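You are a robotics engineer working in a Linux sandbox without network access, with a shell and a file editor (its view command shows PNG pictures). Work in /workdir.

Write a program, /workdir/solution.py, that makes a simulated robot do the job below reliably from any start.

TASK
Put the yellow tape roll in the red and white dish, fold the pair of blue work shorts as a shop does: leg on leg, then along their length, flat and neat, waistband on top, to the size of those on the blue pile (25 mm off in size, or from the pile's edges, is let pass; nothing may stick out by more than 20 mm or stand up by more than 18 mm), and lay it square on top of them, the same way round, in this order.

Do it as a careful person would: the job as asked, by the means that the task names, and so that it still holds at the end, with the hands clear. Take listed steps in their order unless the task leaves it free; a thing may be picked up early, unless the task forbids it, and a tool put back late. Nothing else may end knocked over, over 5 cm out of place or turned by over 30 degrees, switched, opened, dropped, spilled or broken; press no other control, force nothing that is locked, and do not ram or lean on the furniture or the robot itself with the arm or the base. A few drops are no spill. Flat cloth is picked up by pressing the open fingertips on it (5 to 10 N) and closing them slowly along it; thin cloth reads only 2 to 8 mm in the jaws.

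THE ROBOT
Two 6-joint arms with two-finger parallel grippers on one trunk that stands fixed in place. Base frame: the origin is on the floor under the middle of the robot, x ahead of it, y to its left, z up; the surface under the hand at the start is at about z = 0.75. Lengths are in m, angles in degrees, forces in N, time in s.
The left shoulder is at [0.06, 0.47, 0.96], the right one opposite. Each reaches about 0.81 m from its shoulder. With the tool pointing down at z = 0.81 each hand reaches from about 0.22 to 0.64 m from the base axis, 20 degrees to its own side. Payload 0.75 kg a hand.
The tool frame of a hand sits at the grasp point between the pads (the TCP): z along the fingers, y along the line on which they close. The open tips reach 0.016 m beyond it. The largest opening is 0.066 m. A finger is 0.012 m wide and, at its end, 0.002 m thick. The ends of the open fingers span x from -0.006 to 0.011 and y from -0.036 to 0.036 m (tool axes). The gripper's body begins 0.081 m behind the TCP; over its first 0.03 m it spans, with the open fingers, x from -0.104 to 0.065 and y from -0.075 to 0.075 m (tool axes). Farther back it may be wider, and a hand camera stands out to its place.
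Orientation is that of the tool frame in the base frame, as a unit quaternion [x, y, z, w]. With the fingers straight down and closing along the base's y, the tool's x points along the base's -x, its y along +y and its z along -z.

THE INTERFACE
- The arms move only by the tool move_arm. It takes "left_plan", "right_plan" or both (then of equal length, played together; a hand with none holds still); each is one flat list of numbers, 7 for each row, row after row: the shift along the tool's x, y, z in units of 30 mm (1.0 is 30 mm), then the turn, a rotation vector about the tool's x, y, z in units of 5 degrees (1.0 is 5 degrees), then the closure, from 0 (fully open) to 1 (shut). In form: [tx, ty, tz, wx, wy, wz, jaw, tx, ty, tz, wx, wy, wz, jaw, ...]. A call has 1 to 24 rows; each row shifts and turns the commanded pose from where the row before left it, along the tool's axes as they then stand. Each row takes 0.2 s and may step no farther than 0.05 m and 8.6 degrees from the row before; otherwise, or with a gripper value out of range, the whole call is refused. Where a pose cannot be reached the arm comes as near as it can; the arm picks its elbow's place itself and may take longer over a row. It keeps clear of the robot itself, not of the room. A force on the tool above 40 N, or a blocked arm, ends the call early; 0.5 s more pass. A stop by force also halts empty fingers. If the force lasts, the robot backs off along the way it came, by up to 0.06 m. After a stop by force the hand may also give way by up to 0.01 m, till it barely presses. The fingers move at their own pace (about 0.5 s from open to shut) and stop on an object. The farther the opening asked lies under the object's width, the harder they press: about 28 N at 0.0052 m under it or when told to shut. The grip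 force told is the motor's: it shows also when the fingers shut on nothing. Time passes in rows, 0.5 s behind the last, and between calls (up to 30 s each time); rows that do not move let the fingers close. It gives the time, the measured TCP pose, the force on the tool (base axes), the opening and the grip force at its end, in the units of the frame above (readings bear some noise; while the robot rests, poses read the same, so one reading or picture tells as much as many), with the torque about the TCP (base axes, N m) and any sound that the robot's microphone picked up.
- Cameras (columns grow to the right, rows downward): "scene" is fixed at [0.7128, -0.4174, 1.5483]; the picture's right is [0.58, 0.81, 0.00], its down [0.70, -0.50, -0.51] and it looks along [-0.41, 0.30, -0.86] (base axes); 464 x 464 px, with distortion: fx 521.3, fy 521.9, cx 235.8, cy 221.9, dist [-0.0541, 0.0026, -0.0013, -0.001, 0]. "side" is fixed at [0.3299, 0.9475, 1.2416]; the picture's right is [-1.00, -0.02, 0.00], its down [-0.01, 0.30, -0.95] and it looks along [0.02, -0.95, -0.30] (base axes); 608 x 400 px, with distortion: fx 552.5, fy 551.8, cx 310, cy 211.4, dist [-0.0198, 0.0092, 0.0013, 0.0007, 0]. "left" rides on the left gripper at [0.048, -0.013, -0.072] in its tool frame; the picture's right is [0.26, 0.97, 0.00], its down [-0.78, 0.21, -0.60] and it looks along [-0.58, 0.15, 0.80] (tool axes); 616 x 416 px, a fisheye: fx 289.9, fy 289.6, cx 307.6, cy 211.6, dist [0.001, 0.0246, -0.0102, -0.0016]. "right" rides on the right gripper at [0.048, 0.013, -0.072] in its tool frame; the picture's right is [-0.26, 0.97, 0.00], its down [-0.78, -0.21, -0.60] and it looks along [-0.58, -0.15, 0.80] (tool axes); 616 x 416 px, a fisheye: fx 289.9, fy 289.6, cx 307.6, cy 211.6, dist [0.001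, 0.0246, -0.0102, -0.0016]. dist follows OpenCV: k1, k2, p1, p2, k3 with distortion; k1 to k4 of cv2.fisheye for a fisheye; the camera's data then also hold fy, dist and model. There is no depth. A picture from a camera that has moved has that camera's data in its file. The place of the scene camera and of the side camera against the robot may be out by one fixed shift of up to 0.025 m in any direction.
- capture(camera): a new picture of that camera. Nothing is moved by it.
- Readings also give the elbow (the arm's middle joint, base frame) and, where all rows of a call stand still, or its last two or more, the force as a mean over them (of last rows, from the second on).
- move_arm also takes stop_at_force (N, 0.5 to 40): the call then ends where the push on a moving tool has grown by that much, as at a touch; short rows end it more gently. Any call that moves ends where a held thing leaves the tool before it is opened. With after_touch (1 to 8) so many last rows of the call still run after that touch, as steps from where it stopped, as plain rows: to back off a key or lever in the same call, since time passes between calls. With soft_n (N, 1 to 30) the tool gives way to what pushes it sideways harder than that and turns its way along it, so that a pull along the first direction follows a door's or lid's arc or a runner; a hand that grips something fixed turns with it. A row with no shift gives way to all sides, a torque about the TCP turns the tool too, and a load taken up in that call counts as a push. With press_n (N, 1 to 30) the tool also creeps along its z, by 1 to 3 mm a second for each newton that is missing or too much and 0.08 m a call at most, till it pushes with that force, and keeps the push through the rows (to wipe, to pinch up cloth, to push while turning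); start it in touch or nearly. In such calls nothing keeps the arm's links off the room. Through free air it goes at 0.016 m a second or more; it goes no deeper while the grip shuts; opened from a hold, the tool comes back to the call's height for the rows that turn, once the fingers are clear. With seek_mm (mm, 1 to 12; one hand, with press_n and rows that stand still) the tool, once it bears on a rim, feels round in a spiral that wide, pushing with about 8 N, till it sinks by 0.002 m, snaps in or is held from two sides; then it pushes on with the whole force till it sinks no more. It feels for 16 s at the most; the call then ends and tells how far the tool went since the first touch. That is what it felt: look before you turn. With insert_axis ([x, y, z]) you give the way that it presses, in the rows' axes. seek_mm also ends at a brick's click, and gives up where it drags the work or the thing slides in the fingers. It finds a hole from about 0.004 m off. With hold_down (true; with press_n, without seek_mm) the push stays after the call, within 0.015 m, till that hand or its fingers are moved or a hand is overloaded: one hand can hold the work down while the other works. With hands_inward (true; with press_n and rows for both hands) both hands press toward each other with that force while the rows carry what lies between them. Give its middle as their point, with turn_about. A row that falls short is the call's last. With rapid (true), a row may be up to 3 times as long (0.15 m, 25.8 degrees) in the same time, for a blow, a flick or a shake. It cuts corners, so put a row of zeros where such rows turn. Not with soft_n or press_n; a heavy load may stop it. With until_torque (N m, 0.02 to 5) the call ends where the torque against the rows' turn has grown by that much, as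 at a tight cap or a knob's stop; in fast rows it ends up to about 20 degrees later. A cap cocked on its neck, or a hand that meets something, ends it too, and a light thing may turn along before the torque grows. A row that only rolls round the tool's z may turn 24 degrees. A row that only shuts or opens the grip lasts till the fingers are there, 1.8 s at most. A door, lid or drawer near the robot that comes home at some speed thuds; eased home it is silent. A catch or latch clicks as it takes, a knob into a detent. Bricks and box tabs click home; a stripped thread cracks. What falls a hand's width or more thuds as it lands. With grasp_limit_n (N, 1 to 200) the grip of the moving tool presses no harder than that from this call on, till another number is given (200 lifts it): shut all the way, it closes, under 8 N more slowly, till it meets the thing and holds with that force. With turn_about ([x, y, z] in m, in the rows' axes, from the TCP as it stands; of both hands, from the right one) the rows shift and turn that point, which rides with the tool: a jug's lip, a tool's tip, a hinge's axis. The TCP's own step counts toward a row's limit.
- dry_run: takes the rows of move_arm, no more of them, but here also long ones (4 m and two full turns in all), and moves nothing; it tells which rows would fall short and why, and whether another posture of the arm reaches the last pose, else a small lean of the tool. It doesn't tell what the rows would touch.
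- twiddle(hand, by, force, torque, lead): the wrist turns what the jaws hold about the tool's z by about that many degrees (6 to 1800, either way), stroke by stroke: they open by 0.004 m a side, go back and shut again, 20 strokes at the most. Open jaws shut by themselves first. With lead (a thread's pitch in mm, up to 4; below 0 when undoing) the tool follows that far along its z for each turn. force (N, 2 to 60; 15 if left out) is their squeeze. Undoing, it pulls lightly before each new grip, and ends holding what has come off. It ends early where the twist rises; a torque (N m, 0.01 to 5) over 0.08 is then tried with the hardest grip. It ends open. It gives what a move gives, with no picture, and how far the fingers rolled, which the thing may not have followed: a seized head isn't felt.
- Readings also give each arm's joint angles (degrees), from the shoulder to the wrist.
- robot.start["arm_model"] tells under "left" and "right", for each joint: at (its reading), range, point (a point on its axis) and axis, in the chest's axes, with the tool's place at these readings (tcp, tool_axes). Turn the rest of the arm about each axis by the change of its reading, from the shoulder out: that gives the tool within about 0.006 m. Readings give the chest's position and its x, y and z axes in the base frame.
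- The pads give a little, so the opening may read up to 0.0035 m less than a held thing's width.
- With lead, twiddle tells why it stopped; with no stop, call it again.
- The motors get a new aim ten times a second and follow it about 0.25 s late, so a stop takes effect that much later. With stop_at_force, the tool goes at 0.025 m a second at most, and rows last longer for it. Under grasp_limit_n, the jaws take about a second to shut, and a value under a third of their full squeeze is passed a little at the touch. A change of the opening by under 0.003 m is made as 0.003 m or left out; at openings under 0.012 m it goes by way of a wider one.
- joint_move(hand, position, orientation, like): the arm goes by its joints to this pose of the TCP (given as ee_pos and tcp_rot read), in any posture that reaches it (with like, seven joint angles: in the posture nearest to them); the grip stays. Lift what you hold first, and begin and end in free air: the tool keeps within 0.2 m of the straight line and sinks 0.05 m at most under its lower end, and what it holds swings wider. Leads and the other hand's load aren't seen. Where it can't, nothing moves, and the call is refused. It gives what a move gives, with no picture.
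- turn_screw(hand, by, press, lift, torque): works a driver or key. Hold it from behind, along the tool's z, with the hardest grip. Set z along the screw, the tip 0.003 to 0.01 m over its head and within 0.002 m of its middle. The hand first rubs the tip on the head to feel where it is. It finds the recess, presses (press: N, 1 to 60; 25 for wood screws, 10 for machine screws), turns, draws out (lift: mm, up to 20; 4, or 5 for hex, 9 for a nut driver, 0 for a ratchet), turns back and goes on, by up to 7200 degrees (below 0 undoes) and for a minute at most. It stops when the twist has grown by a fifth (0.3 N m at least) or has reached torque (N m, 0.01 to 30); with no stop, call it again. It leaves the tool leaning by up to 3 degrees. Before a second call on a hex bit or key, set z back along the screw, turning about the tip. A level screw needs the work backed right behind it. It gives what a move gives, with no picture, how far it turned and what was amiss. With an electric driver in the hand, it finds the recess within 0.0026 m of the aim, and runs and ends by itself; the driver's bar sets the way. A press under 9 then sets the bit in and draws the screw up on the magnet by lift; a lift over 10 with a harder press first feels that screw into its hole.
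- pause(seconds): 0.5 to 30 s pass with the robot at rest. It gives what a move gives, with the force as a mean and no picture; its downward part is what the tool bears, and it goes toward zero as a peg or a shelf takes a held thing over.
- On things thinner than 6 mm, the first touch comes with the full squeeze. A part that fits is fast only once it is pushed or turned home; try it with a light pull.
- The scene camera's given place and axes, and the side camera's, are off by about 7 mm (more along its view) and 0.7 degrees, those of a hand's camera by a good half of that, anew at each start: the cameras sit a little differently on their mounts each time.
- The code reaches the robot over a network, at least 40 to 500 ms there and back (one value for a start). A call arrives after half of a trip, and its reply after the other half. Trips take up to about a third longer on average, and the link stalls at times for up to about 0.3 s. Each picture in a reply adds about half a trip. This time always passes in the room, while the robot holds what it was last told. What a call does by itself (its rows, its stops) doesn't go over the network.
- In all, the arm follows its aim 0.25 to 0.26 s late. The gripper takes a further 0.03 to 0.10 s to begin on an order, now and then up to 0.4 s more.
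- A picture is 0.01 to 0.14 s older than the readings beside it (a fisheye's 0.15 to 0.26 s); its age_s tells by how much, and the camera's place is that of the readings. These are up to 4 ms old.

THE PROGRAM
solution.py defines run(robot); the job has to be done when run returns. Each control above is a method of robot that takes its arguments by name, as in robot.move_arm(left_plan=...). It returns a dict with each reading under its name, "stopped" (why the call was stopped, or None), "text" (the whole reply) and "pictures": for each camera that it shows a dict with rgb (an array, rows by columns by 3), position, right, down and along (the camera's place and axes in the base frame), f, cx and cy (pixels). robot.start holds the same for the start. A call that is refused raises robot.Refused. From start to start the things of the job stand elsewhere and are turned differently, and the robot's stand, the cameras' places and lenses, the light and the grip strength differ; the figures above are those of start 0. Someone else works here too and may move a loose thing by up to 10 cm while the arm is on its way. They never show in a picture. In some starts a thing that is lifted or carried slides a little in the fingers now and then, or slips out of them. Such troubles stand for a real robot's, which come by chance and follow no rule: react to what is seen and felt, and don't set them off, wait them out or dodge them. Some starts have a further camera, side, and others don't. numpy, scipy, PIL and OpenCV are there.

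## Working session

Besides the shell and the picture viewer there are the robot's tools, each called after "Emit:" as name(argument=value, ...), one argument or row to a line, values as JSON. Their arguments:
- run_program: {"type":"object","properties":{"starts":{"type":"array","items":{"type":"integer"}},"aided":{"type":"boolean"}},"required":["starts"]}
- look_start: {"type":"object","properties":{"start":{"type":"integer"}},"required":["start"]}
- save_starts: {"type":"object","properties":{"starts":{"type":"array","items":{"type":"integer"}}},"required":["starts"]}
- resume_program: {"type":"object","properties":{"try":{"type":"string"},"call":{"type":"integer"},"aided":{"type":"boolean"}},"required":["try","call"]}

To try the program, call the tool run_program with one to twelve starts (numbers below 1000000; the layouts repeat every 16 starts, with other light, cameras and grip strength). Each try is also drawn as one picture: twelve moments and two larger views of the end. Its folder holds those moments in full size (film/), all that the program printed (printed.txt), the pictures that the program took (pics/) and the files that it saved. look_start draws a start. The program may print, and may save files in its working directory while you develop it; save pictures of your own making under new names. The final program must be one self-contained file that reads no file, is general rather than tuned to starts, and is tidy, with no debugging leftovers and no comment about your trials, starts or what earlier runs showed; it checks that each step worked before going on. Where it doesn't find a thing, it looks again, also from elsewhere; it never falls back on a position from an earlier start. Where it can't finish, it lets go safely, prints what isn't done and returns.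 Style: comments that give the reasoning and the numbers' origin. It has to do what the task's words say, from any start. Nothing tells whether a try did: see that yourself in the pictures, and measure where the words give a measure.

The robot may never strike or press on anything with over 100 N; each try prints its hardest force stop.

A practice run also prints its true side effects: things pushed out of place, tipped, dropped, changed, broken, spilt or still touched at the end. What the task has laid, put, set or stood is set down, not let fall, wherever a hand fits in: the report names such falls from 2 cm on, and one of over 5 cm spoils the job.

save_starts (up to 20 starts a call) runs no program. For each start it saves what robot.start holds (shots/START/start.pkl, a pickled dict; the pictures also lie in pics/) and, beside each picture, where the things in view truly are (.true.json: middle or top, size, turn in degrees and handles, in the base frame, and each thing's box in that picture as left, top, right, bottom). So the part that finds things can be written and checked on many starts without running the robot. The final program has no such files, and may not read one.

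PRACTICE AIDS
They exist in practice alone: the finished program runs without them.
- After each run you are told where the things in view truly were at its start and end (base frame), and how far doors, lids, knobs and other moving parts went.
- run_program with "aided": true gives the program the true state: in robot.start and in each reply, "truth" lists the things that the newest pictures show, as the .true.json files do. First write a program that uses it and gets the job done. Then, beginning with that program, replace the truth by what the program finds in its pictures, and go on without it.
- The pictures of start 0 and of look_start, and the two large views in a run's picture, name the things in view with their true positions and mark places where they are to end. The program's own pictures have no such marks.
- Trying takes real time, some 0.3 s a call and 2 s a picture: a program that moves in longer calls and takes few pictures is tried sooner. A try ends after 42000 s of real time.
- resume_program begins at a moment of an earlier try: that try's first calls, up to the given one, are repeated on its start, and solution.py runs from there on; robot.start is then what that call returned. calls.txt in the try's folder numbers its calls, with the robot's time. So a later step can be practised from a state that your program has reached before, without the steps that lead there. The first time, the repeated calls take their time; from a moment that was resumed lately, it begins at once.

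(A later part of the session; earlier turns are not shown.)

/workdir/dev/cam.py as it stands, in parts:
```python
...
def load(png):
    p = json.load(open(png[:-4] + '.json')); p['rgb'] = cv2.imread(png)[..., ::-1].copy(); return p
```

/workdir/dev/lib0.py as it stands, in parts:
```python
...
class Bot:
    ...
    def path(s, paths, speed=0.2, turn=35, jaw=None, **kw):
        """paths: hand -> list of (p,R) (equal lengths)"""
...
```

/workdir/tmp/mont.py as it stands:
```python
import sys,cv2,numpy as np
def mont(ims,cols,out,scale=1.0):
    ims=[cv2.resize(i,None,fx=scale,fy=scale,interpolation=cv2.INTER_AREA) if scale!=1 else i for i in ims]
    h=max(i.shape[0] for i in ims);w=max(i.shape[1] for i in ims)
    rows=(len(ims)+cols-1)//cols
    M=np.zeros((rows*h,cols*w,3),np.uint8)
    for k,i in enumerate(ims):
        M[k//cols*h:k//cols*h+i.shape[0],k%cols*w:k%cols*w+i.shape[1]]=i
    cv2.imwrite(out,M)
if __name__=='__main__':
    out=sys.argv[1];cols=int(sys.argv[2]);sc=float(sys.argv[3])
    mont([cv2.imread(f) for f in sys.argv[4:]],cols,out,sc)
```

```bash
cd /workdir; cat > tmp/lowg.py <<'E'
import pickle,glob,sys,re,numpy as np
for d in sorted(sum([glob.glob('runs/%s_start*'%a) for a in sys.argv[1:]],[])):
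    try: L=pickle.load(open(d+'/log.pkl','rb'))
    except Exception as e: continue
    M=[(t.split()[1].split(':')[0],r,o[0]) for t,r,*o in L if t.startswith('move')]
    out=[]
    i=[k for k,(t,r,o) in enumerate(M) if t=='pinch']
    if not i: continue
    def f(k,h): return '%.1f/%.0f'%(M[k][1][h+'_gripper_width']*1000,M[k][1][h+'_grip_force'])
    k=i[0]
    dr=[k for k,(t,r,o) in enumerate(M) if t=='draw_round']
    tw=[k for k,(t,r,o) in enumerate(M) if t=='take_waist']
    s='tape '+f([k for k,(t,r,o) in enumerate(M) if t=='set_tape_down'][0],'right')+' waist '+' '.join(f(j,'left') for j in tw[-2:])+' | hem '+' '.join(f(j,'right') for j in range(k,k+3))+' > '+(f(dr[-1],'right') if dr else '')
    j=[k for k in i if dr and k>dr[-1]]
    if j:
        k=[k for k in j if 'grasp_limit_n' in M[k][2]][0]
        fl=[k for k,(t,r,o) in enumerate(M) if t=='fold_along_length']
        for h in ('left','right'):
            s+=' | '+h[0]+' '+' '.join(f(q,h) for q in (k-1,k,k+1))+' > '+' '.join(f(q,h) for q in fl[:3])
    print(d[5:],s)
E
python3 tmp/lowg.py 019 021 027
```

```text
019_start44 tape 13.7/28 waist 2.9/29 2.9/28 | hem 6.1/10 3.4/28 3.4/28 > 3.4/28 | l 6.7/25 6.7/25 6.6/24 > 6.7/24 6.5/23 6.1/23 | r 8.1/20 7.9/23 7.6/23 > 7.6/23 6.5/25 6.5/25
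019_start45 tape 13.5/33 waist 2.7/33 3.0/20 | hem 7.8/17 4.1/19 3.8/17 > 3.8/20 | l 6.2/26 6.2/26 6.2/26 > 6.2/26 6.2/25 6.2/21 | r 7.6/25 7.6/25 7.3/24 > 7.3/24 6.2/20 6.2/20
019_start46 tape 13.7/32 waist 2.7/32 2.7/32 | hem 8.0/17 3.6/31 3.4/32 > 3.4/31 | l 10.7/20 10.7/20 7.6/24 > 7.3/24 6.1/28 5.3/26 | r 6.5/23 6.5/23 6.3/22 > 6.3/21 5.3/28 5.3/28
019_start47 tape 13.6/33 waist 2.8/33 2.8/20 | hem 4.8/4 3.2/20 3.2/20 > 3.2/20 | l 6.8/17 7.2/18 6.4/19 > 6.4/19 6.4/18 6.4/18 | r 8.0/20 8.0/20 8.0/20 > 8.0/20 6.0/19 6.0/19
019_start48 tape 13.7/33 waist 3.0/33 3.4/21 | hem 3.0/33 3.4/20 3.4/20 > 3.4/20 | l 8.0/25 8.0/24 7.2/22 > 7.2/22 6.5/27 6.1/27 | r 8.7/22 8.7/22 7.6/23 > 7.2/23 4.2/19 4.6/20
019_start49 tape 13.7/25 waist 6.4/8 6.4/8 | hem 3.9/25 3.9/25 3.5/25 > 3.5/25 | l 10.4/21 10.2/22 8.1/17 > 8.1/16 8.0/16 7.8/15 | r 8.3/14 8.3/15 8.1/14 > 8.1/14 7.0/11 6.9/11
019_start50 tape 12.7/33 waist 2.7/33 2.8/20 | hem 3.6/33 4.1/21 3.9/20 > 3.6/20 | l 6.2/30 6.2/30 6.2/21 > 6.2/21 6.0/20 5.9/19 | r 7.6/25 7.6/25 7.4/25 > 7.3/24 6.3/22 6.4/21
019_start51 tape 13.6/33 waist 2.8/33 2.8/20 | hem 3.2/33 3.5/20 3.5/20 > 3.4/20 | l 7.0/24 7.0/24 6.6/23 > 6.6/22 6.5/22 6.2/21 | r 3.5/21 3.5/20 3.4/20 > 6.1/20 6.1/21 6.1/20
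019_start52 tape 12.7/33 waist 4.6/33 5.7/20 | hem 3.8/8 3.2/20 3.2/21 > 3.2/21 | l 7.0/27 7.0/28 7.0/27 > 7.0/28 6.5/26 6.2/25 | r 7.8/25 7.8/25 7.6/24 > 7.6/24 6.2/29 6.2/29
019_start53 tape 13.7/33 waist 2.3/34 2.7/20 | hem 5.1/5 3.5/20 3.5/21 > 3.5/20 | l 8.2/22 8.2/22 7.8/25 > 7.8/25 7.0/22 6.2/21 | r 6.6/22 6.6/22 5.1/19 > 6.2/30 6.2/30 6.2/30
019_start54 tape 13.8/27 waist 1.5/27 1.5/27 | hem 4.8/5 3.3/26 3.3/26 > 3.3/26 | l 6.9/23 6.9/23 6.9/23 > 6.9/22 6.6/24 6.3/24 | r 8.1/22 8.1/22 7.8/22 > 7.8/22 6.3/24 6.3/24
019_start57 tape 13.3/33 waist 3.8/33 4.1/21 | hem 4.1/8 3.5/20 3.5/21 > 3.5/20 | l 9.3/20 9.3/20 9.0/20 > 9.0/20 9.0/19 9.0/20 | r 7.2/18 7.2/18 6.7/19 > 6.7/19 6.4/18 6.4/18
021_start55 tape 13.1/33 waist 3.9/33 4.1/20 | hem 3.2/33 3.5/21 3.5/21 > 3.5/21 | l 8.5/19 8.5/19 8.3/19 > 8.3/19 7.6/20 7.1/18 | r 7.6/19 7.6/19 7.6/18 > 7.6/18 6.7/18 6.7/18
021_start56 tape 13.7/33 waist 2.3/34 2.5/20 | hem 4.9/6 3.8/20 3.8/20 > 3.6/20 | l 6.7/28 6.7/29 6.5/28 > 6.3/27 6.1/27 6.1/20 | r 8.8/22 8.8/22 8.3/24 > 8.3/23 6.8/25 6.8/24
021_start58 tape 13.4/24 waist 2.7/23 2.7/22 | hem 3.9/23 3.9/23 3.7/23 > 3.7/23 | l 10.9/22 10.9/22 9.9/19 > 9.9/18 9.5/18 9.4/18 | r 7.8/21 7.8/21 7.0/19 > 7.0/19 6.5/18 6.5/18
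021_start59 tape 13.4/21 waist 2.6/22 2.6/22 | hem 4.8/4 4.8/5 4.5/4 > 4.5/4 | l 8.3/21 8.3/21 7.7/20 > 7.7/20 7.0/18 6.7/18 | r 8.6/22 8.6/22 7.7/21 > 7.7/21 6.7/19 6.7/18
021_start60 tape 13.6/33 waist 5.6/33 6.6/20 | hem 4.9/10 3.8/21 3.8/20 > 3.8/20 | l 8.4/15 7.0/28 6.6/27 > 6.6/27 6.3/25 5.9/25 | r 7.7/22 7.7/22 7.3/26 > 7.3/27 6.3/23 6.3/23
021_start61 tape 13.5/34 waist 2.7/33 3.0/21 | hem 6.0/7 3.6/20 3.6/19 > 3.6/20 | l 6.6/29 6.6/29 6.3/29 > 6.3/29 6.0/27 6.0/20 | r 7.5/25 7.5/24 7.5/24 > 7.5/24 6.3/21 6.3/20
021_start62 tape 13.5/33 waist 2.9/33 2.9/21 | hem 8.3/17 3.6/20 3.4/20 > 3.6/20 | l 2.9/33 3.1/21 3.1/20 > 7.3/23 6.5/27 6.0/26 | r 6.2/25 6.2/26 6.2/21 > 6.0/20 5.5/18 5.2/18
021_start63 tape 13.8/28 waist 2.9/28 2.9/28 | hem 6.5/21 3.4/28 3.4/28 > 3.4/28 | l 11.2/23 11.2/23 10.9/22 > 10.9/21 9.1/23 9.1/23 | r 7.3/21 7.3/24 7.0/22 > 7.0/22 6.0/24 6.0/23
021_start64 tape 13.5/33 waist 2.9/33 3.0/21 | hem 3.7/33 4.0/21 3.9/20 > 3.9/20 | l 9.2/22 9.2/22 9.2/22 > 9.2/23 7.8/24 7.6/24 | r 7.3/26 7.3/26 7.3/26 > 7.2/26 6.0/22 6.0/22
021_start65 tape 13.6/33 waist 2.8/24 2.8/20 | hem 3.1/33 3.4/21 3.4/21 > 3.4/20 | l 6.5/28 6.5/28 6.2/27 > 6.2/28 5.9/26 6.2/20 | r 7.7/17 7.7/18 7.7/19 > 7.7/20 6.5/18 6.5/18
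021_start66 tape 13.2/25 waist 3.2/5 3.2/5 | hem 6.6/7 6.6/7 3.2/25 > 3.2/25 | l 7.6/24 7.6/24 7.0/22 > 7.0/22 6.0/20 5.6/18 | r 8.6/11 8.6/12 8.2/11 > 8.0/11 6.4/7 6.4/7
021_start73 tape 12.9/31 waist 2.7/31 2.7/31 | hem 4.8/7 3.3/31 3.3/30 > 3.3/30 | l 8.1/22 8.1/22 7.5/24 > 7.5/24 6.3/26 6.0/26 | r 7.5/23 7.5/23 7.5/24 > 7.5/23 6.3/26 6.3/25
027_start67 tape 13.6/33 waist 2.7/33 2.9/20 | hem 3.8/12 3.5/21 3.4/21 > 3.4/21 | l 11.5/20 11.5/20 8.3/19 > 8.2/19 6.7/19 6.1/17 | r 8.0/23 8.0/22 7.0/25 > 7.0/26 6.2/23 6.2/24
027_start68 tape 13.6/20 waist 8.0/6 8.0/5 | hem 3.8/20 3.8/20 3.6/20 > 3.6/20 | l 8.8/20 8.8/20 8.4/20 > 8.4/20 7.6/19 7.2/18 | r 9.6/20 9.6/20 7.6/16 > 7.6/16 6.4/14 6.2/14
027_start69 tape 13.8/24 waist 2.8/24 2.8/24 | hem 4.4/8 4.4/7 4.4/7 > 4.4/7 | l 8.0/21 8.0/21 7.6/19 > 7.6/20 6.9/18 6.4/17 | r 7.6/9 7.6/9 6.7/7 > 6.4/6 4.1/24 4.1/23
027_start70 tape 13.6/33 waist 3.2/9 2.8/20 | hem 6.4/17 5.2/19 4.4/19 > 4.4/19 | l 6.8/28 6.8/27 6.8/27 > 6.8/27 6.4/26 6.4/25 | r 8.0/24 8.0/24 7.6/22 > 7.2/22 6.4/27 6.4/28
027_start71 tape 13.0/33 waist 4.9/33 6.2/21 | hem 3.1/33 3.4/21 3.4/20 > 3.4/21 | l 8.8/22 8.8/22 7.5/22 > 7.5/22 6.8/26 6.5/25 | r 10.1/19 10.4/18 8.6/19 > 8.3/19 6.5/18 6.5/18
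027_start72 tape 13.7/22 waist 2.7/22 2.7/22 | hem 7.4/8 7.4/9 5.1/3 > 4.7/3 | l 8.2/10 8.2/10 7.4/8 > 7.4/8 7.4/8 7.0/7 | r 8.2/19 8.2/19 7.8/18 > 7.8/18 7.0/17 7.0/16
027_start74 tape 13.4/28 waist 2.9/20 2.9/20 | hem 3.8/28 3.8/28 3.8/28 > 3.8/28 | l 7.7/23 7.7/22 7.7/22 > 7.7/22 6.7/24 6.4/22 | r 7.7/22 7.7/23 7.4/23 > 7.4/23 6.4/23 6.4/23
027_start75 tape 13.0/33 waist 2.5/34 2.7/21 | hem 8.3/16 3.7/20 3.7/20 > 3.7/20 | l 10.7/19 10.7/19 6.7/18 > 6.7/18 6.5/18 6.5/17 | r 7.5/19 7.5/18 7.5/19 > 7.5/18 6.7/18 6.5/18
027_start76 tape 13.9/21 waist 7.5/4 7.5/4 | hem 6.1/16 6.4/16 4.3/13 > 3.5/21 | l 9.3/19 9.3/19 8.4/18 > 8.1/17 7.0/14 6.1/13 | r 8.4/20 8.4/20 7.8/19 > 7.8/19 7.0/17 7.0/17
027_start77 tape 13.6/30 waist 3.1/15 3.1/30 | hem 6.5/10 3.7/29 3.4/30 > 3.4/30 | l 6.5/24 6.5/24 6.5/24 > 6.5/24 6.1/24 6.1/23 | r 8.2/22 8.2/23 7.8/22 > 7.5/24 6.1/25 6.1/25
027_start78 tape 13.6/23 waist 2.8/23 2.8/23 | hem 5.2/6 5.2/6 4.4/3 > 2.0/23 | l 6.4/7 6.4/7 4.8/4 > 3.6/23 3.6/23 3.6/23 | r 4.0/3 4.0/3 2.0/22 > 6.8/8 4.8/23 4.8/23
```

```bash
cd /workdir; sed -n 1,45p runs/027_start81/dbg.txt | cut -c1-190; echo; sed -n 8,32p runs/027_start70/dbg.txt | cut -c1-170
```

```text
  1 t=3.2(8) survey:695 move L n=12 p=[0.372 0.562 1.132] d=[-8  2  2] F=[-7 -3 -7] w=0.0659 g=0  
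  1 t=3.2(8) survey:695 move R n=12 p=[ 0.382 -0.362  1.095] d=[ 2 -2 -5] F=[-10  -3  -6] w=0.0659 g=0  
  2 cap left survey:697 corners [[0.223, 0.337, 0.756], [0.223, -0.297, 0.756], [0.703, -0.178, 0.757], [0.702, 0.214, 0.761]] top 0.768 neck [0.703, 0.02, 0.752] ext [[0.703, -0.178, 0.757]
  3 cap right survey:697 corners [[0.223, 0.337, 0.756], [0.223, -0.297, 0.756], [0.703, -0.178, 0.757], [0.702, 0.214, 0.761]] top 0.768 neck [0.703, 0.02, 0.752] ext [[0.703, -0.178, 0.757
    fit SHORTS guess [ 0.305 -0.029] -12.0 -> [0.25  0.017] 1.6 seen 1.73 left w=[ 3.3  0.5 -0.1] dp=[ 0. -0.  0.]
    fit SHORTS guess [0.185 0.011] -12.0 -> [0.254 0.028] -5.1 seen 1.54 right w=[ 4.3 -1.2  0.1] dp=[-0. -0.  0.]
    fit SHORTS guess [0.252 0.022] -1.7 -> [0.234 0.022] -2.0 seen 2.05 left w=[ 3.2 -0.2 -2.6] dp=[ 0. -1.  0.] right w=[ 4.4 -1.1  3.2] dp=[-0.  1.  0.]
  4 cap scene survey:705 corners [[0.223, 0.337, 0.756], [0.223, -0.297, 0.756], [0.703, -0.178, 0.757], [0.702, 0.214, 0.761]] top 0.768 neck [0.703, 0.02, 0.752] ext [[0.703, -0.178, 0.757
    fit SHORTS guess [0.234 0.022] -2.0 -> [0.234 0.022] -2.0 seen 1.79 scene w=[ 0.4 -0.2 -0.9] dp=[ 3. -0. 10.]
  5 t=6.0(20) put_tape_in_dish:797 move R n=3 p=[ 0.422 -0.414  1.021] d=[-2  3  5] F=[3 1 5] w=0.0659 g=0  
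  6 cap right locate:742 corners [[0.223, 0.337, 0.756], [0.223, -0.297, 0.756], [0.703, -0.178, 0.757], [0.702, 0.214, 0.761]] top 0.768 neck [0.703, 0.02, 0.752] ext [[0.703, -0.178, 0.757
    find yellow tape roll right [ 0.49  -0.324] err [-2. -7.]
  7 cap right locate:742 corners [[0.223, 0.337, 0.756], [0.223, -0.297, 0.756], [0.703, -0.178, 0.757], [0.702, 0.214, 0.761]] top 0.768 neck [0.703, 0.02, 0.752] ext [[0.703, -0.178, 0.757
    find red and white dish right [ 0.3   -0.388] err [-4. -1.]
  8 t=8.4(29) pick_tape:763 move R n=5 p=[ 0.507 -0.325  0.86 ] d=[-7 -4 -6] F=[-12  -3   1] w=0.0421 g=0  
  9 cap right locate:742 corners [[0.223, 0.337, 0.756], [0.223, -0.297, 0.756], [0.703, -0.178, 0.757], [0.702, 0.214, 0.761]] top 0.768 neck [0.703, 0.02, 0.752] ext [[0.703, -0.178, 0.757
    find yellow tape roll right [ 0.496 -0.32 ] err [ 4. -3.]
 10 t=9.6(33) pick_tape:763 move R n=1 p=[ 0.517 -0.318  0.815] d=[-3 -1 -1] F=[-12  -5   1] w=0.0421 g=0  
 11 cap right locate:742 corners [[0.223, 0.337, 0.756], [0.223, -0.297, 0.756], [0.703, -0.178, 0.757], [0.702, 0.214, 0.761]] top 0.768 neck [0.703, 0.02, 0.752] ext [[0.703, -0.178, 0.757
    find yellow tape roll right [ 0.494 -0.322] err [ 2. -5.]
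 12 t=10.7(38) pick_tape:767 move R n=1 p=[ 0.523 -0.316  0.8  ] d=[5 3 2] F=[1 0 3] w=0.0421 g=0  
 13 t=11.6(40) pick_tape:768 settle R n=1 p=[ 0.521 -0.319  0.8  ] d=[3 0 2] F=[ 6  3 -1] w=0.0421 g=0  
 14 t=12.5(42) pick_tape:768 settle R n=1 p=[ 0.518 -0.319  0.798] d=[0 0 0] F=[ 9  4 -2] w=0.0421 g=0  
 15 t=14.8(48) pick_tape:770 move R n=1 p=[ 0.515 -0.32   0.767] d=[-3 -1 -5] F=[5 2 4] w=0.0421 g=0 stop_at_force=15 
 16 t=15.9(51) pick_tape:773 shut R n=1 p=[ 0.515 -0.321  0.766] d=[-3 -2 -6] F=[5 2 6] w=0.0135 g=33  
 17 t=17.1(56) set_tape_down:781 move R n=3 p=[ 0.508 -0.323  0.804] d=[ -7  -2 -10] F=[-3 -1 -6] w=0.0135 g=33  
 18 t=19.2(64) set_tape_down:785 move R n=7 p=[ 0.329 -0.386  0.819] d=[ 5 -1  5] F=[ 9  3 -4] w=0.0135 g=33  
 19 cap right locate:742 corners [[0.223, 0.337, 0.756], [0.223, -0.297, 0.756], [0.703, -0.178, 0.757], [0.702, 0.214, 0.761]] top 0.768 neck [0.703, 0.02, 0.752] ext [[0.703, -0.178, 0.757
    find red and white dish right [ 0.302 -0.394] err [-2. -7.]
 20 t=20.8(72) set_tape_down:790 move R n=3 p=[ 0.329 -0.388  0.789] d=[3 3 2] F=[3 2 5] w=0.0132 g=33  
 21 t=22.1(77) set_tape_down:791 move R n=1 p=[ 0.327 -0.39   0.774] d=[1 1 2] F=[ 0  1 10] w=0.0132 g=33 stop_at_force=10 
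 22 t=23.2(81) set_tape_down:792 grip R n=1 p=[ 0.328 -0.391  0.774] d=[2 0 2] F=[ 1  3 16] w=0.0254 g=0  
 23 t=25.1(91) put_tape_in_dish:803 move R n=6 p=[ 0.356 -0.418  0.969] d=[-8 -3 -7] F=[ 0  1 -9] w=0.0262 g=0  
 24 cap right locate:742 corners [[0.223, 0.337, 0.756], [0.223, -0.297, 0.756], [0.703, -0.178, 0.757], [0.702, 0.214, 0.761]] top 0.768 neck [0.703, 0.02, 0.752] ext [[0.703, -0.178, 0.757
    find red and white dish right None 
 25 cap scene locate:744 corners [[0.223, 0.337, 0.756], [0.223, -0.297, 0.756], [0.703, -0.178, 0.757], [0.702, 0.214, 0.761]] top 0.768 neck [0.703, 0.02, 0.752] ext [[0.703, -0.178, 0.757
    find red and white dish scene None 
 26 t=26.6(99) locate:748 move R n=2 p=[ 0.326 -0.425  0.993] d=[2 0 7] F=[8 2 1] w=0.0262 g=0  
 27 cap right locate:749 corners [[0.223, 0.337, 0.756], [0.223, -0.297, 0.756], [0.703, -0.178, 0.757], [0.702, 0.214, 0.761]] top 0.768 neck [0.703, 0.02, 0.752] ext [[0.703, -0.178, 0.757
    find red and white dish right None 
 28 t=28.3(106) locate:748 move R n=3 p=[ 0.293 -0.484  0.986] d=[-1  1  0] F=[9 0 1] w=0.0262 g=0  
 29 cap right locate:749 corners [[0.223, 0.337, 0.756], [0.223, -0.297, 0.756], [0.703, -0.178, 0.757], [0.702, 0.214, 0.761]] top 0.768 neck [0.703, 0.02, 0.752] ext [[0.703, -0.178, 0.757
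    find red and white dish right None 
 30 t=30.3(116) locate:748 move R n=5 p=[ 0.401 -0.35   0.978] d=[-3 -5 -8] F=[-9 -4 -5] w=0.0262 g=0  
 31 cap right locate:749 corners [[0.223, 0.337, 0.756], [0.223, -0.297, 0.756], [0.703, -0.178, 0.757], [0.702, 0.214, 0.761]] top 0.768 neck [0.703, 0.02, 0.752] ext [[0.703, -0.178, 0.757

  4 cap scene survey:705 corners [[0.223, 0.337, 0.756], [0.223, -0.297, 0.756], [0.703, -0.178, 0.757], [0.702, 0.214, 0.761]] top 0.768 neck [0.703, 0.02, 0.752] ext [[
    fit SHORTS guess [0.226 0.019] -0.8 -> [0.226 0.019] -0.8 seen 1.71 scene w=[ 0.3 -0.4 -0.3] dp=[24.  8. 13.]
  5 t=7.4(23) put_tape_in_dish:797 move R n=3 p=[ 0.421 -0.417  1.021] d=[-3  0  5] F=[1 1 5] w=0.0660 g=0  
  6 cap right locate:742 corners [[0.223, 0.337, 0.756], [0.223, -0.297, 0.756], [0.703, -0.178, 0.757], [0.702, 0.214, 0.761]] top 0.768 neck [0.703, 0.02, 0.752] ext [[
    find yellow tape roll right [ 0.508 -0.31 ] err [-7. -5.]
  7 cap right locate:742 corners [[0.223, 0.337, 0.756], [0.223, -0.297, 0.756], [0.703, -0.178, 0.757], [0.702, 0.214, 0.761]] top 0.768 neck [0.703, 0.02, 0.752] ext [[
    find red and white dish right [ 0.272 -0.408] err [-8. -5.]
  8 t=10.3(33) pick_tape:763 move R n=5 p=[ 0.529 -0.307  0.856] d=[ -3   0 -10] F=[-12  -5   1] w=0.0420 g=0  
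  9 cap right locate:742 corners [[0.223, 0.337, 0.756], [0.223, -0.297, 0.756], [0.703, -0.178, 0.757], [0.702, 0.214, 0.761]] top 0.768 neck [0.703, 0.02, 0.752] ext [[
    find yellow tape roll right [ 0.516 -0.308] err [ 1. -3.]
 10 t=11.9(39) pick_tape:763 move R n=1 p=[ 0.54  -0.303  0.814] d=[ 0  2 -2] F=[-13  -5   2] w=0.0420 g=0  
 11 cap right locate:742 corners [[0.223, 0.337, 0.756], [0.223, -0.297, 0.756], [0.703, -0.178, 0.757], [0.702, 0.214, 0.761]] top 0.768 neck [0.703, 0.02, 0.752] ext [[
    find yellow tape roll right [ 0.518 -0.31 ] err [ 3. -5.]
 12 t=13.4(44) pick_tape:767 move R n=1 p=[ 0.545 -0.305  0.802] d=[3 2 4] F=[2 1 3] w=0.0420 g=0  
 13 t=14.4(47) pick_tape:768 settle R n=1 p=[ 0.543 -0.307  0.798] d=[1 0 0] F=[7 3 1] w=0.0420 g=0  
 14 t=16.6(52) pick_tape:770 move R n=1 p=[ 0.541 -0.308  0.774] d=[-1 -1  2] F=[3 1 5] w=0.0420 g=0 stop_at_force=15 
 15 t=18.6(59) pick_tape:773 shut R n=1 p=[ 0.541 -0.308  0.773] d=[-1 -1  1] F=[0 0 7] w=0.0136 g=33  
 16 t=20.0(64) set_tape_down:781 move R n=3 p=[ 0.536 -0.311  0.811] d=[ -6  -4 -10] F=[-2  0 -7] w=0.0136 g=33  
 17 t=22.7(74) set_tape_down:785 move R n=9 p=[ 0.298 -0.403  0.828] d=[2 2 7] F=[ 8  4 -4] w=0.0136 g=32  
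 18 cap right locate:742 corners [[0.223, 0.337, 0.756], [0.223, -0.297, 0.756], [0.703, -0.178, 0.757], [0.702, 0.214, 0.761]] top 0.768 neck [0.703, 0.02, 0.752] ext [[
    find red and white dish right [ 0.28  -0.408] err [ 0. -5.]
 19 t=24.6(82) set_tape_down:790 move R n=3 p=[ 0.307 -0.405  0.798] d=[3 0 4] F=[2 1 5] w=0.0136 g=32  
 20 t=26.1(88) set_tape_down:791 move R n=1 p=[ 0.306 -0.406  0.781] d=[ 2 -1  2] F=[ 3  0 14] w=0.0136 g=34 stop_at_force=10 
 21 t=27.4(92) set_tape_down:792 grip R n=1 p=[ 0.305 -0.406  0.779] d=[ 1 -1  0] F=[2 0 6] w=0.0256 g=0  
 22 t=29.4(97) put_tape_in_dish:803 move R n=5 p=[ 0.332 -0.442  0.972] d=[-4 -7 -4] F=[ 0  1 -7] w=0.0256 g=0  
```

```bash
cd /workdir; cat tmp/fin.py; python3 tmp/fin.py 027; python3 tmp/tow3.py 027; python3 tmp/tow3.py 021
```

```text
# usage: fin.py run : final state in the pile's frame (mm), heights along the way
import sys,re; sys.path.insert(0,'dev')
from off import *
run=int(sys.argv[1]); mm=lambda a:np.round(np.array(a)*1000).astype(int).tolist()
for s in starts(run):
    try: L=log(run,s)
    except Exception: print(s,'no log'); continue
    txt=open(f'runs/{run:03d}_start{s}/dbg.txt').read()
    S=[(e[0].split()[2].split(':')[0],o) for e in L if e[0].startswith('cap') for o in e[1].get('truth',[]) if o['name'].startswith('pair')]
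    P=[o for o in truths(L,'folded pair of blue work shorts') if o['centre'][2]>0.77]
    fr=lambda o:Frame(np.array(o['centre'][:2])+turned([-0.139,0.1585],o['yaw']+90),o['yaw']+90)
    p0,p=fr(P[0]),fr(P[-1]); o=S[-1][1]
    m=re.findall(r"fit PILE guess .*? -> \[ *([\d.]+) +([\d.]+) *\] (-?[\d.]+) seen [\d.]+ left",txt)
    f=Frame(list(map(float,m[-1][:2])),float(m[-1][2]))
    var=re.search('variant(.*)',txt); 
    print('==',s,var.group(1) if var else '','pile moved',mm(np.array(P[-1]['centre'][:2])-P[0]['centre'][:2]),P[-1]['yaw']-P[0]['yaw'],'fit err',mm(p0.to_own(f.to_base((0.139,-0.158)))-(0.139,-0.158)),'%.1f'%(f.angle-p0.angle), 'FAILED '+txt.strip().split('\n')[-1] if 'Traceback' in txt else '')
    own=lambda q:mm(np.r_[p.to_own(q[:2]),q[2]-0.782])
    print('   ext',[own(q) for q in o['corners']],'hemL,R',*[own(q) for q in o['own_corners'][:2]],'waistR,L',*[own(q) for q in o['own_corners'][2:]],'neck',own(o['neck']))
    seq=[]
    for t,o in S:
        if t in('released','find_strip'): x='%s %d/%d'%(t[:6],*mm([o['own_corners'][3][2]-0.75,o['top_z']-0.75]))
        elif t in('placed','end') or t.startswith('pat'): x='%s %d/%d'%(t,*mm([o['own_corners'][3][2]-0.782,o['top_z']-0.782]))
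        else: continue
        if x not in seq: seq.append(x)
    print('   ',', '.join(seq))
== 67  pile moved [0, 1] 0.0 fit err [7, 2] -1.1 
   ext [[207, -300, 4], [278, -4, 4], [10, -2, 12], [1, -267, 14]] hemL,R [181, -303, 5] [207, -300, 4] waistR,L [289, -202, 0] [273, -181, 21] neck [278, -4, 4]
    releas 21/53, find_s 18/50, placed 36/37, pat 36/36, pat 37/37, pat 21/26
== 68  pile moved [-1, 1] 1.0 fit err [0, 2] 0.1 
   ext [[221, -299, -3], [259, 19, 13], [-1, -10, 12], [18, -296, 0]] hemL,R [186, -321, 0] [221, -299, -3] waistR,L [290, -172, 1] [273, -173, 17] neck [259, 19, 13]
    releas 20/36, find_s 17/36, placed 21/35, pat 21/31, pat 22/31, pat 22/25, pat 17/25, pat 17/24
== 69  pile moved [0, 0] 0.0 fit err [-2, 8] -0.2 
   ext [[218, -303, 1], [259, 22, 5], [0, -14, 7], [22, -295, -1]] hemL,R [186, -325, -4] [218, -303, 1] waistR,L [285, -163, 3] [275, -177, 11] neck [259, 16, 13]
    releas 28/39, find_s 26/40, placed 15/40, pat 15/30, pat 16/28, pat 17/27, pat 10/27, pat 11/27
== 70  pile moved [0, 0] 0.0 fit err [0, 0] -0.2 
   ext [[213, -308, 10], [261, 6, 5], [3, -11, 7], [-1, -273, 12]] hemL,R [196, -318, -5] [213, -308, 10] waistR,L [270, -182, 3] [263, -195, 16] neck [261, -1, 12]
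    releas 24/35, find_s 23/37, placed 17/38, pat 18/28, pat 18/26, pat 19/26, pat 16/26
== 71  pile moved [0, 0] 0.0 fit err [-5, 0] 1.1 
   ext [[228, -283, 5], [269, 14, 6], [9, -6, 18], [15, -286, 2]] hemL,R [182, -307, 2] [228, -283, 5] waistR,L [293, -171, 1] [270, -186, 11] neck [268, 9, 15]
    releas 25/32, find_s 22/30, placed 21/36, pat 22/32, pat 23/30, pat 24/31, pat 11/30
== 72  pile moved [1, 0] 0.0 fit err [11, 0] -0.8 
   ext [[207, -307, 5], [269, 15, 14], [-2, -6, 16], [3, -296, 4]] hemL,R [162, -326, -9] [207, -307, 5] waistR,L [283, -177, 3] [281, -176, 15] neck [269, 15, 14]
    releas 18/37, find_s 18/33, placed 16/36, pat 17/36, pat 17/25, pat 14/24, pat 15/24
== 74  pile moved [0, 1] 0.0 fit err [0, 2] -0.3 
   ext [[224, -282, 8], [270, 8, 5], [-1, 3, 19], [10, -272, 16]] hemL,R [188, -302, 2] [224, -282, 8] waistR,L [281, -180, 3] [263, -190, 10] neck [269, 4, 14]
    releas 18/35, find_s 17/32, placed 12/39, pat 13/39, pat 14/39, pat 14/34, pat 10/34
== 75  pile moved [0, 0] 0.0 fit err [18, 3] -0.8 
   ext [[262, 27, 9], [1, 12, 9], [16, -266, 12], [210, -294, 5]] hemL,R [192, -300, 1] [210, -294, 5] waistR,L [281, -161, 6] [264, -166, 17] neck [262, 27, 9]
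    releas 19/51, find_s 17/49, placed 16/34, pat 16/34, pat 17/33, pat 17/30
== 76  pile moved [0, 0] 0.0 fit err [3, 1] -0.4 
   ext [[212, -308, -2], [277, 2, 4], [4, -16, 8], [16, -288, 0]] hemL,R [180, -316, 1] [212, -308, -2] waistR,L [289, -196, 2] [275, -186, 15] neck [277, 2, 4]
    releas 19/41, find_s 18/41, placed 20/36, pat 21/27, pat 21/26, pat 14/26, pat 15/24
== 77  pile moved [-2, 2] 0.0 fit err [0, 1] 0.1 
   ext [[216, -282, 5], [270, 1, 5], [6, 1, 19], [2, -293, 0]] hemL,R [165, -324, -2] [216, -282, 5] waistR,L [271, -183, 4] [259, -200, 9] neck [270, -8, 11]
    releas 18/34, find_s 17/33, placed 10/39, pat 10/39, pat 10/28, pat 9/28
== 78  pile moved [0, 0] 0.0 fit err [1, 5] -0.5 
   ext [[233, -307, -2], [240, 30, 6], [11, 5, 23], [31, -277, 10]] hemL,R [195, -300, 1] [233, -307, -2] waistR,L [284, -169, 1] [262, -140, 41] neck [243, 26, -4]
    releas 23/38, find_s 21/38, placed 40/46, pat 41/41, pat 42/42
67 pile 0.395 0.512  3 angle -0.9 (-0.1) centre [5, 8] [8, 5] tcp [22, -33] res [[-1,-7],[-6,8],[-5,-3],[7,-10],[6,11]] moved 
68 pile 0.386 0.521  1 angle 7.4 (7.2) centre [4, 12] [6, 12] tcp [15, -36] res [[7,1],[-7,-5],[-4,3],[3,0],[1,1]] moved 
69 pile 0.364 0.530  6 angle 6.8 (4.3) centre [5, 10] [5, 14] tcp [18, -30] res [[9,-3],[-3,-3],[-3,-1],[0,9],[-3,-2]] moved 
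70 pile 0.373 0.540  1 angle 2.3 (2.8) centre [-3, 7] [0, 7] tcp [23, -39] res [[7,-8],[-7,11],[-6,-6],[-7,4],[12,0]] moved 
71 pile 0.353 0.547  1 angle 5.0 (5.7) centre [10, 14] [10, 12] tcp [18, -41] res [[7,-4],[-11,-2],[-5,-9],[2,0],[7,14]] moved 
72 pile 0.421 0.521 -1 angle 3.7 (4.4) centre [1, 8] [5, 6] tcp [24, -36] res [[4,0],[-9,-9],[3,5],[3,4],[-1,-1]] moved 
74 pile 0.463 0.519  0 angle 3.0 (4.0) centre [5, 17] [10, 14] tcp [19, -34] res [[-1,-1],[-5,5],[-4,-13],[-4,-6],[14,15]] moved 
75 pile 0.454 0.536 -4 angle 3.7 (3.7) centre [2, 25] [3, 25] tcp [24, -28] res [[4,0],[2,2],[-6,0],[0,3],[-1,-6]] moved 
76 pile 0.376 0.515  0 angle 2.6 (2.0) centre [8, 1] [9, 1] tcp [22, -39] res [[-1,-6],[-1,4],[1,1],[2,-5],[0,6]] moved 
77 pile 0.385 0.527  2 angle 2.2 (2.2) centre [-1, 11] [0, 10] tcp [18, -40] res [[7,2],[-8,-11],[-1,-15],[-9,1],[11,24]] moved [0, 0, 0, 0, 4, 4, 4]
78 pile 0.489 0.530  6 angle 6.5 (6.3) centre [8, 17] [10, 17] tcp [19, -32] res [[17,7],[5,6],[-23,4],[-6,-3],[8,-15]] moved 
81 -
55 pile 0.353 0.547  1 angle 5.1 (4.9) centre [-14, 16] [-12, 16] tcp [12, -40] res [[10,-2],[-4,-4],[-3,-2],[-2,9],[-1,0]] moved [0, 0, 0, 0, 16, 15, 15]
56 pile 0.421 0.521 -1 angle -0.2 (0.6) centre [8, -3] [12, -5] tcp [33, -38] res [[-4,-8],[-13,6],[0,-10],[9,-1],[8,12]] moved 
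58 pile 0.463 0.520  0 angle 1.1 (1.0) centre [8, 7] [9, 6] tcp [21, -38] res [[1,4],[4,1],[-6,-3],[-7,-10],[7,9]] moved 
59 pile 0.454 0.536 -4 angle 0.4 (0.9) centre [-4, 4] [-2, 3] tcp [22, -40] res [[0,-4],[-14,9],[-6,-10],[-7,-16],[26,21]] moved 
60 pile 0.376 0.515  0 angle 5.8 (5.8) centre [-22, 27] [-20, 28] tcp [-6, -20] res [[2,-3],[-6,-8],[5,-8],[0,8],[-2,11]] moved [0, 0, 0, 0, 34, 34, 34]
61 pile 0.385 0.527  2 angle 1.1 (1.6) centre [-2, 6] [1, 5] tcp [20, -41] res [[-1,-10],[-12,9],[0,-18],[-6,-2],[19,21]] moved 
62 pile 0.490 0.530  6 angle 8.6 (8.6) centre [-1, 37] [0, 37] tcp [15, -18] res [[26,9],[-4,-11],[-16,-13],[-16,21],[10,-6]] moved 
63 pile 0.442 0.519  5 angle 1.9 (1.5) centre [-6, 7] [-5, 7] tcp [3, -32] res [[4,1],[-1,-12],[2,-18],[-4,6],[-1,23]] moved [0, 0, 0, 0, 16, 16, 16]
64 pile 0.358 0.531  2 angle 6.2 (7.2) centre [-20, 27] [-14, 24] tcp [3, -24] res [[12,-5],[-10,-5],[-2,4],[2,10],[-2,-5]] moved [0, 0, 0, 0, 21, 21, 21]
65 pile 0.389 0.516  0 angle 1.2 (1.3) centre [4, 9] [5, 8] tcp [28, -43] res [[-4,-7],[-8,5],[1,-18],[-6,-10],[17,29]] moved [0, 0, 0, 0, 64, 64, 64]
66 pile 0.372 0.513  4 angle 3.9 (3.8) centre [8, 20] [9, 20] tcp [22, -36] res [[-2,-3],[1,5],[-1,1],[2,-3],[0,0]] moved [0, 0, 0, 0, 4, 4, 4]
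73 pile 0.362 0.539  1 angle -0.8 (-0.1) centre [-4, 10] [1, 7] tcp [22, -45] res [[2,-6],[-10,7],[-6,-1],[6,-4],[8,3]] moved Traceback (most recent call last):
  File "/workdir/tmp/fin.py", line 14, in <module>
    f=Frame(list(map(float,m[-1][:2])),float(m[-1][2]))
                           ~^^^^
IndexError: list index out of range
```

```bash
cd /workdir; for s in 74 71 75 76; do ls runs/027_start$s/pics/*.png | tail -2; done; python3 - <<'E'
import cv2,glob,sys
sys.path.insert(0,'tmp')
from mont import mont
ims=[]
for s in (74,71,75):
    f=sorted(glob.glob(f'runs/027_start{s}/pics/*.png'))
    l=cv2.imread(f[-1]); r=cv2.imread(f[-2])
    ims.append(cv2.rotate(l,cv2.ROTATE_180))
    r=cv2.rotate(r,cv2.ROTATE_180)
    ims.append(cv2.resize(r[60:220,150:390],None,fx=2.56,fy=2.56,interpolation=cv2.INTER_CUBIC))
mont(ims,2,'tmp/m74.png')
E
grep -n "pat:\|cap right pat" runs/027_start74/dbg.txt | cut -c1-175 | tail -32
```

```text
runs/027_start74/pics/168_right.png
runs/027_start74/pics/170_left.png
runs/027_start71/pics/163_right.png
runs/027_start71/pics/166_left.png
runs/027_start75/pics/163_right.png
runs/027_start75/pics/165_left.png
runs/027_start76/pics/165_right.png
runs/027_start76/pics/168_left.png
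168:113 t=162.0(4585) pat:1137 move L n=11 p=[0.351 0.632 0.867] d=[2 2 4] F=[1 1 5] w=0.0598 g=0  
169:114 t=163.7(4610) pat:1138 move L n=5 p=[0.351 0.631 0.808] d=[2 0 5] F=[ 1  0 12] w=0.0602 g=1  
170:115 t=164.9(4638) pat:1139 grip L n=2 p=[0.35  0.631 0.808] d=[2 0 5] F=[ 0  1 13] w=0.0602 g=0  
171:116 t=166.0(4667) pat:1140 move L n=2 p=[0.345 0.63  0.86 ] d=[-4  0 -3] F=[-1  0 -6] w=0.0598 g=0  
173:117 cap right pat corners [[0.512, 0.376, 0.784], [0.548, 0.396, 0.79], [0.605, 0.498, 0.786], [0.59, 0.489, 0.795]] top 0.821 neck [0.594, 0.681, 0.802] ext [[0.548, 0.39
174:118 t=167.7(4673) pat:1137 move L n=1 p=[0.344 0.634 0.863] d=[-1 -1  0] F=[ 1  0 -6] w=0.0278 g=0  
175:119 t=169.5(4692) pat:1138 move L n=6 p=[0.35  0.637 0.807] d=[5 2 4] F=[ 0  2 10] w=0.0250 g=0  
176:120 t=170.6(4727) pat:1139 grip L n=2 p=[0.35  0.637 0.807] d=[5 2 4] F=[ 0  1 10] w=0.0250 g=0  
177:121 t=171.7(4760) pat:1140 move L n=2 p=[0.344 0.635 0.858] d=[-1  0 -5] F=[-1 -2 -7] w=0.0250 g=0  
179:122 cap right pat corners [[0.512, 0.376, 0.784], [0.548, 0.396, 0.79], [0.605, 0.498, 0.786], [0.59, 0.489, 0.796]] top 0.821 neck [0.593, 0.681, 0.803] ext [[0.548, 0.39
180:123 t=173.2(4766) pat:1137 move L n=2 p=[0.349 0.548 0.87 ] d=[4 7 7] F=[10  3 -4] w=0.0598 g=0  
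181:124 t=175.1(4787) pat:1138 move L n=6 p=[0.347 0.539 0.808] d=[ 2 -1  5] F=[ 1  2 10] w=0.0598 g=0  
182:125 t=176.2(4823) pat:1139 grip L n=2 p=[0.347 0.539 0.808] d=[ 2 -1  5] F=[ 1  1 10] w=0.0598 g=0  
183:126 t=177.3(4862) pat:1140 move L n=2 p=[0.341 0.538 0.861] d=[-3 -2 -2] F=[-2  0 -7] w=0.0598 g=0  
185:127 cap right pat corners [[0.512, 0.376, 0.784], [0.548, 0.396, 0.789], [0.605, 0.498, 0.786], [0.59, 0.489, 0.796]] top 0.821 neck [0.593, 0.681, 0.803] ext [[0.548, 0.3
186:128 t=178.6(4869) pat:1137 move L n=2 p=[0.346 0.449 0.866] d=[2 4 4] F=[-1  0 -7] w=0.0598 g=0  
187:129 t=180.6(4899) pat:1138 move L n=6 p=[0.35  0.444 0.806] d=[ 6 -1  4] F=[ 2  0 11] w=0.0598 g=0  
188:130 t=181.7(4935) pat:1139 grip L n=2 p=[0.35  0.444 0.805] d=[ 6 -1  3] F=[ 3  1 12] w=0.0598 g=0  
189:131 t=182.8(4981) pat:1140 move L n=2 p=[0.343 0.445 0.86 ] d=[-1 -1 -2] F=[-1  0 -7] w=0.0598 g=0  
191:132 cap right pat corners [[0.512, 0.376, 0.784], [0.548, 0.396, 0.789], [0.605, 0.498, 0.786], [0.59, 0.489, 0.796]] top 0.816 neck [0.593, 0.681, 0.803] ext [[0.548, 0.3
192:133 t=186.0(5000) pat:1137 move L n=11 p=[0.57  0.492 0.856] d=[-2 -3 -2] F=[-15   1  -1] w=0.0262 g=0  
193:134 t=187.7(5030) pat:1138 move L n=5 p=[0.576 0.492 0.805] d=[ 5 -2  7] F=[4 0 6] w=0.0262 g=0  
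194:135 t=188.9(5076) pat:1139 grip L n=2 p=[0.576 0.492 0.805] d=[ 4 -2  7] F=[ 4 -1  6] w=0.0262 g=0  
195:136 t=190.0(5131) pat:1140 move L n=2 p=[0.572 0.494 0.852] d=[ 0  0 -6] F=[-3  0 -6] w=0.0262 g=0  
197:137 cap right pat corners [[0.512, 0.376, 0.784], [0.548, 0.396, 0.79], [0.605, 0.498, 0.785], [0.587, 0.489, 0.792]] top 0.816 neck [0.593, 0.68, 0.803] ext [[0.548, 0.39
198:138 t=193.3(5148) pat:1137 move L n=11 p=[0.584 0.643 0.86 ] d=[ 2 -5  2] F=[-16  -6   0] w=0.0403 g=0  
199:139 t=195.0(5169) pat:1138 move L n=5 p=[0.587 0.647 0.806] d=[4 0 8] F=[6 1 6] w=0.0403 g=0  
200:140 t=196.1(5208) pat:1139 grip L n=2 p=[0.586 0.647 0.805] d=[4 0 7] F=[5 0 6] w=0.0403 g=0  
201:141 t=197.2(5260) pat:1140 move L n=2 p=[0.579 0.646 0.848] d=[ -3  -2 -10] F=[-2 -1 -6] w=0.0403 g=0  
203:142 cap right pat corners [[0.512, 0.376, 0.784], [0.548, 0.396, 0.79], [0.605, 0.498, 0.785], [0.587, 0.488, 0.792]] top 0.816 neck [0.593, 0.682, 0.796] ext [[0.548, 0.3
```

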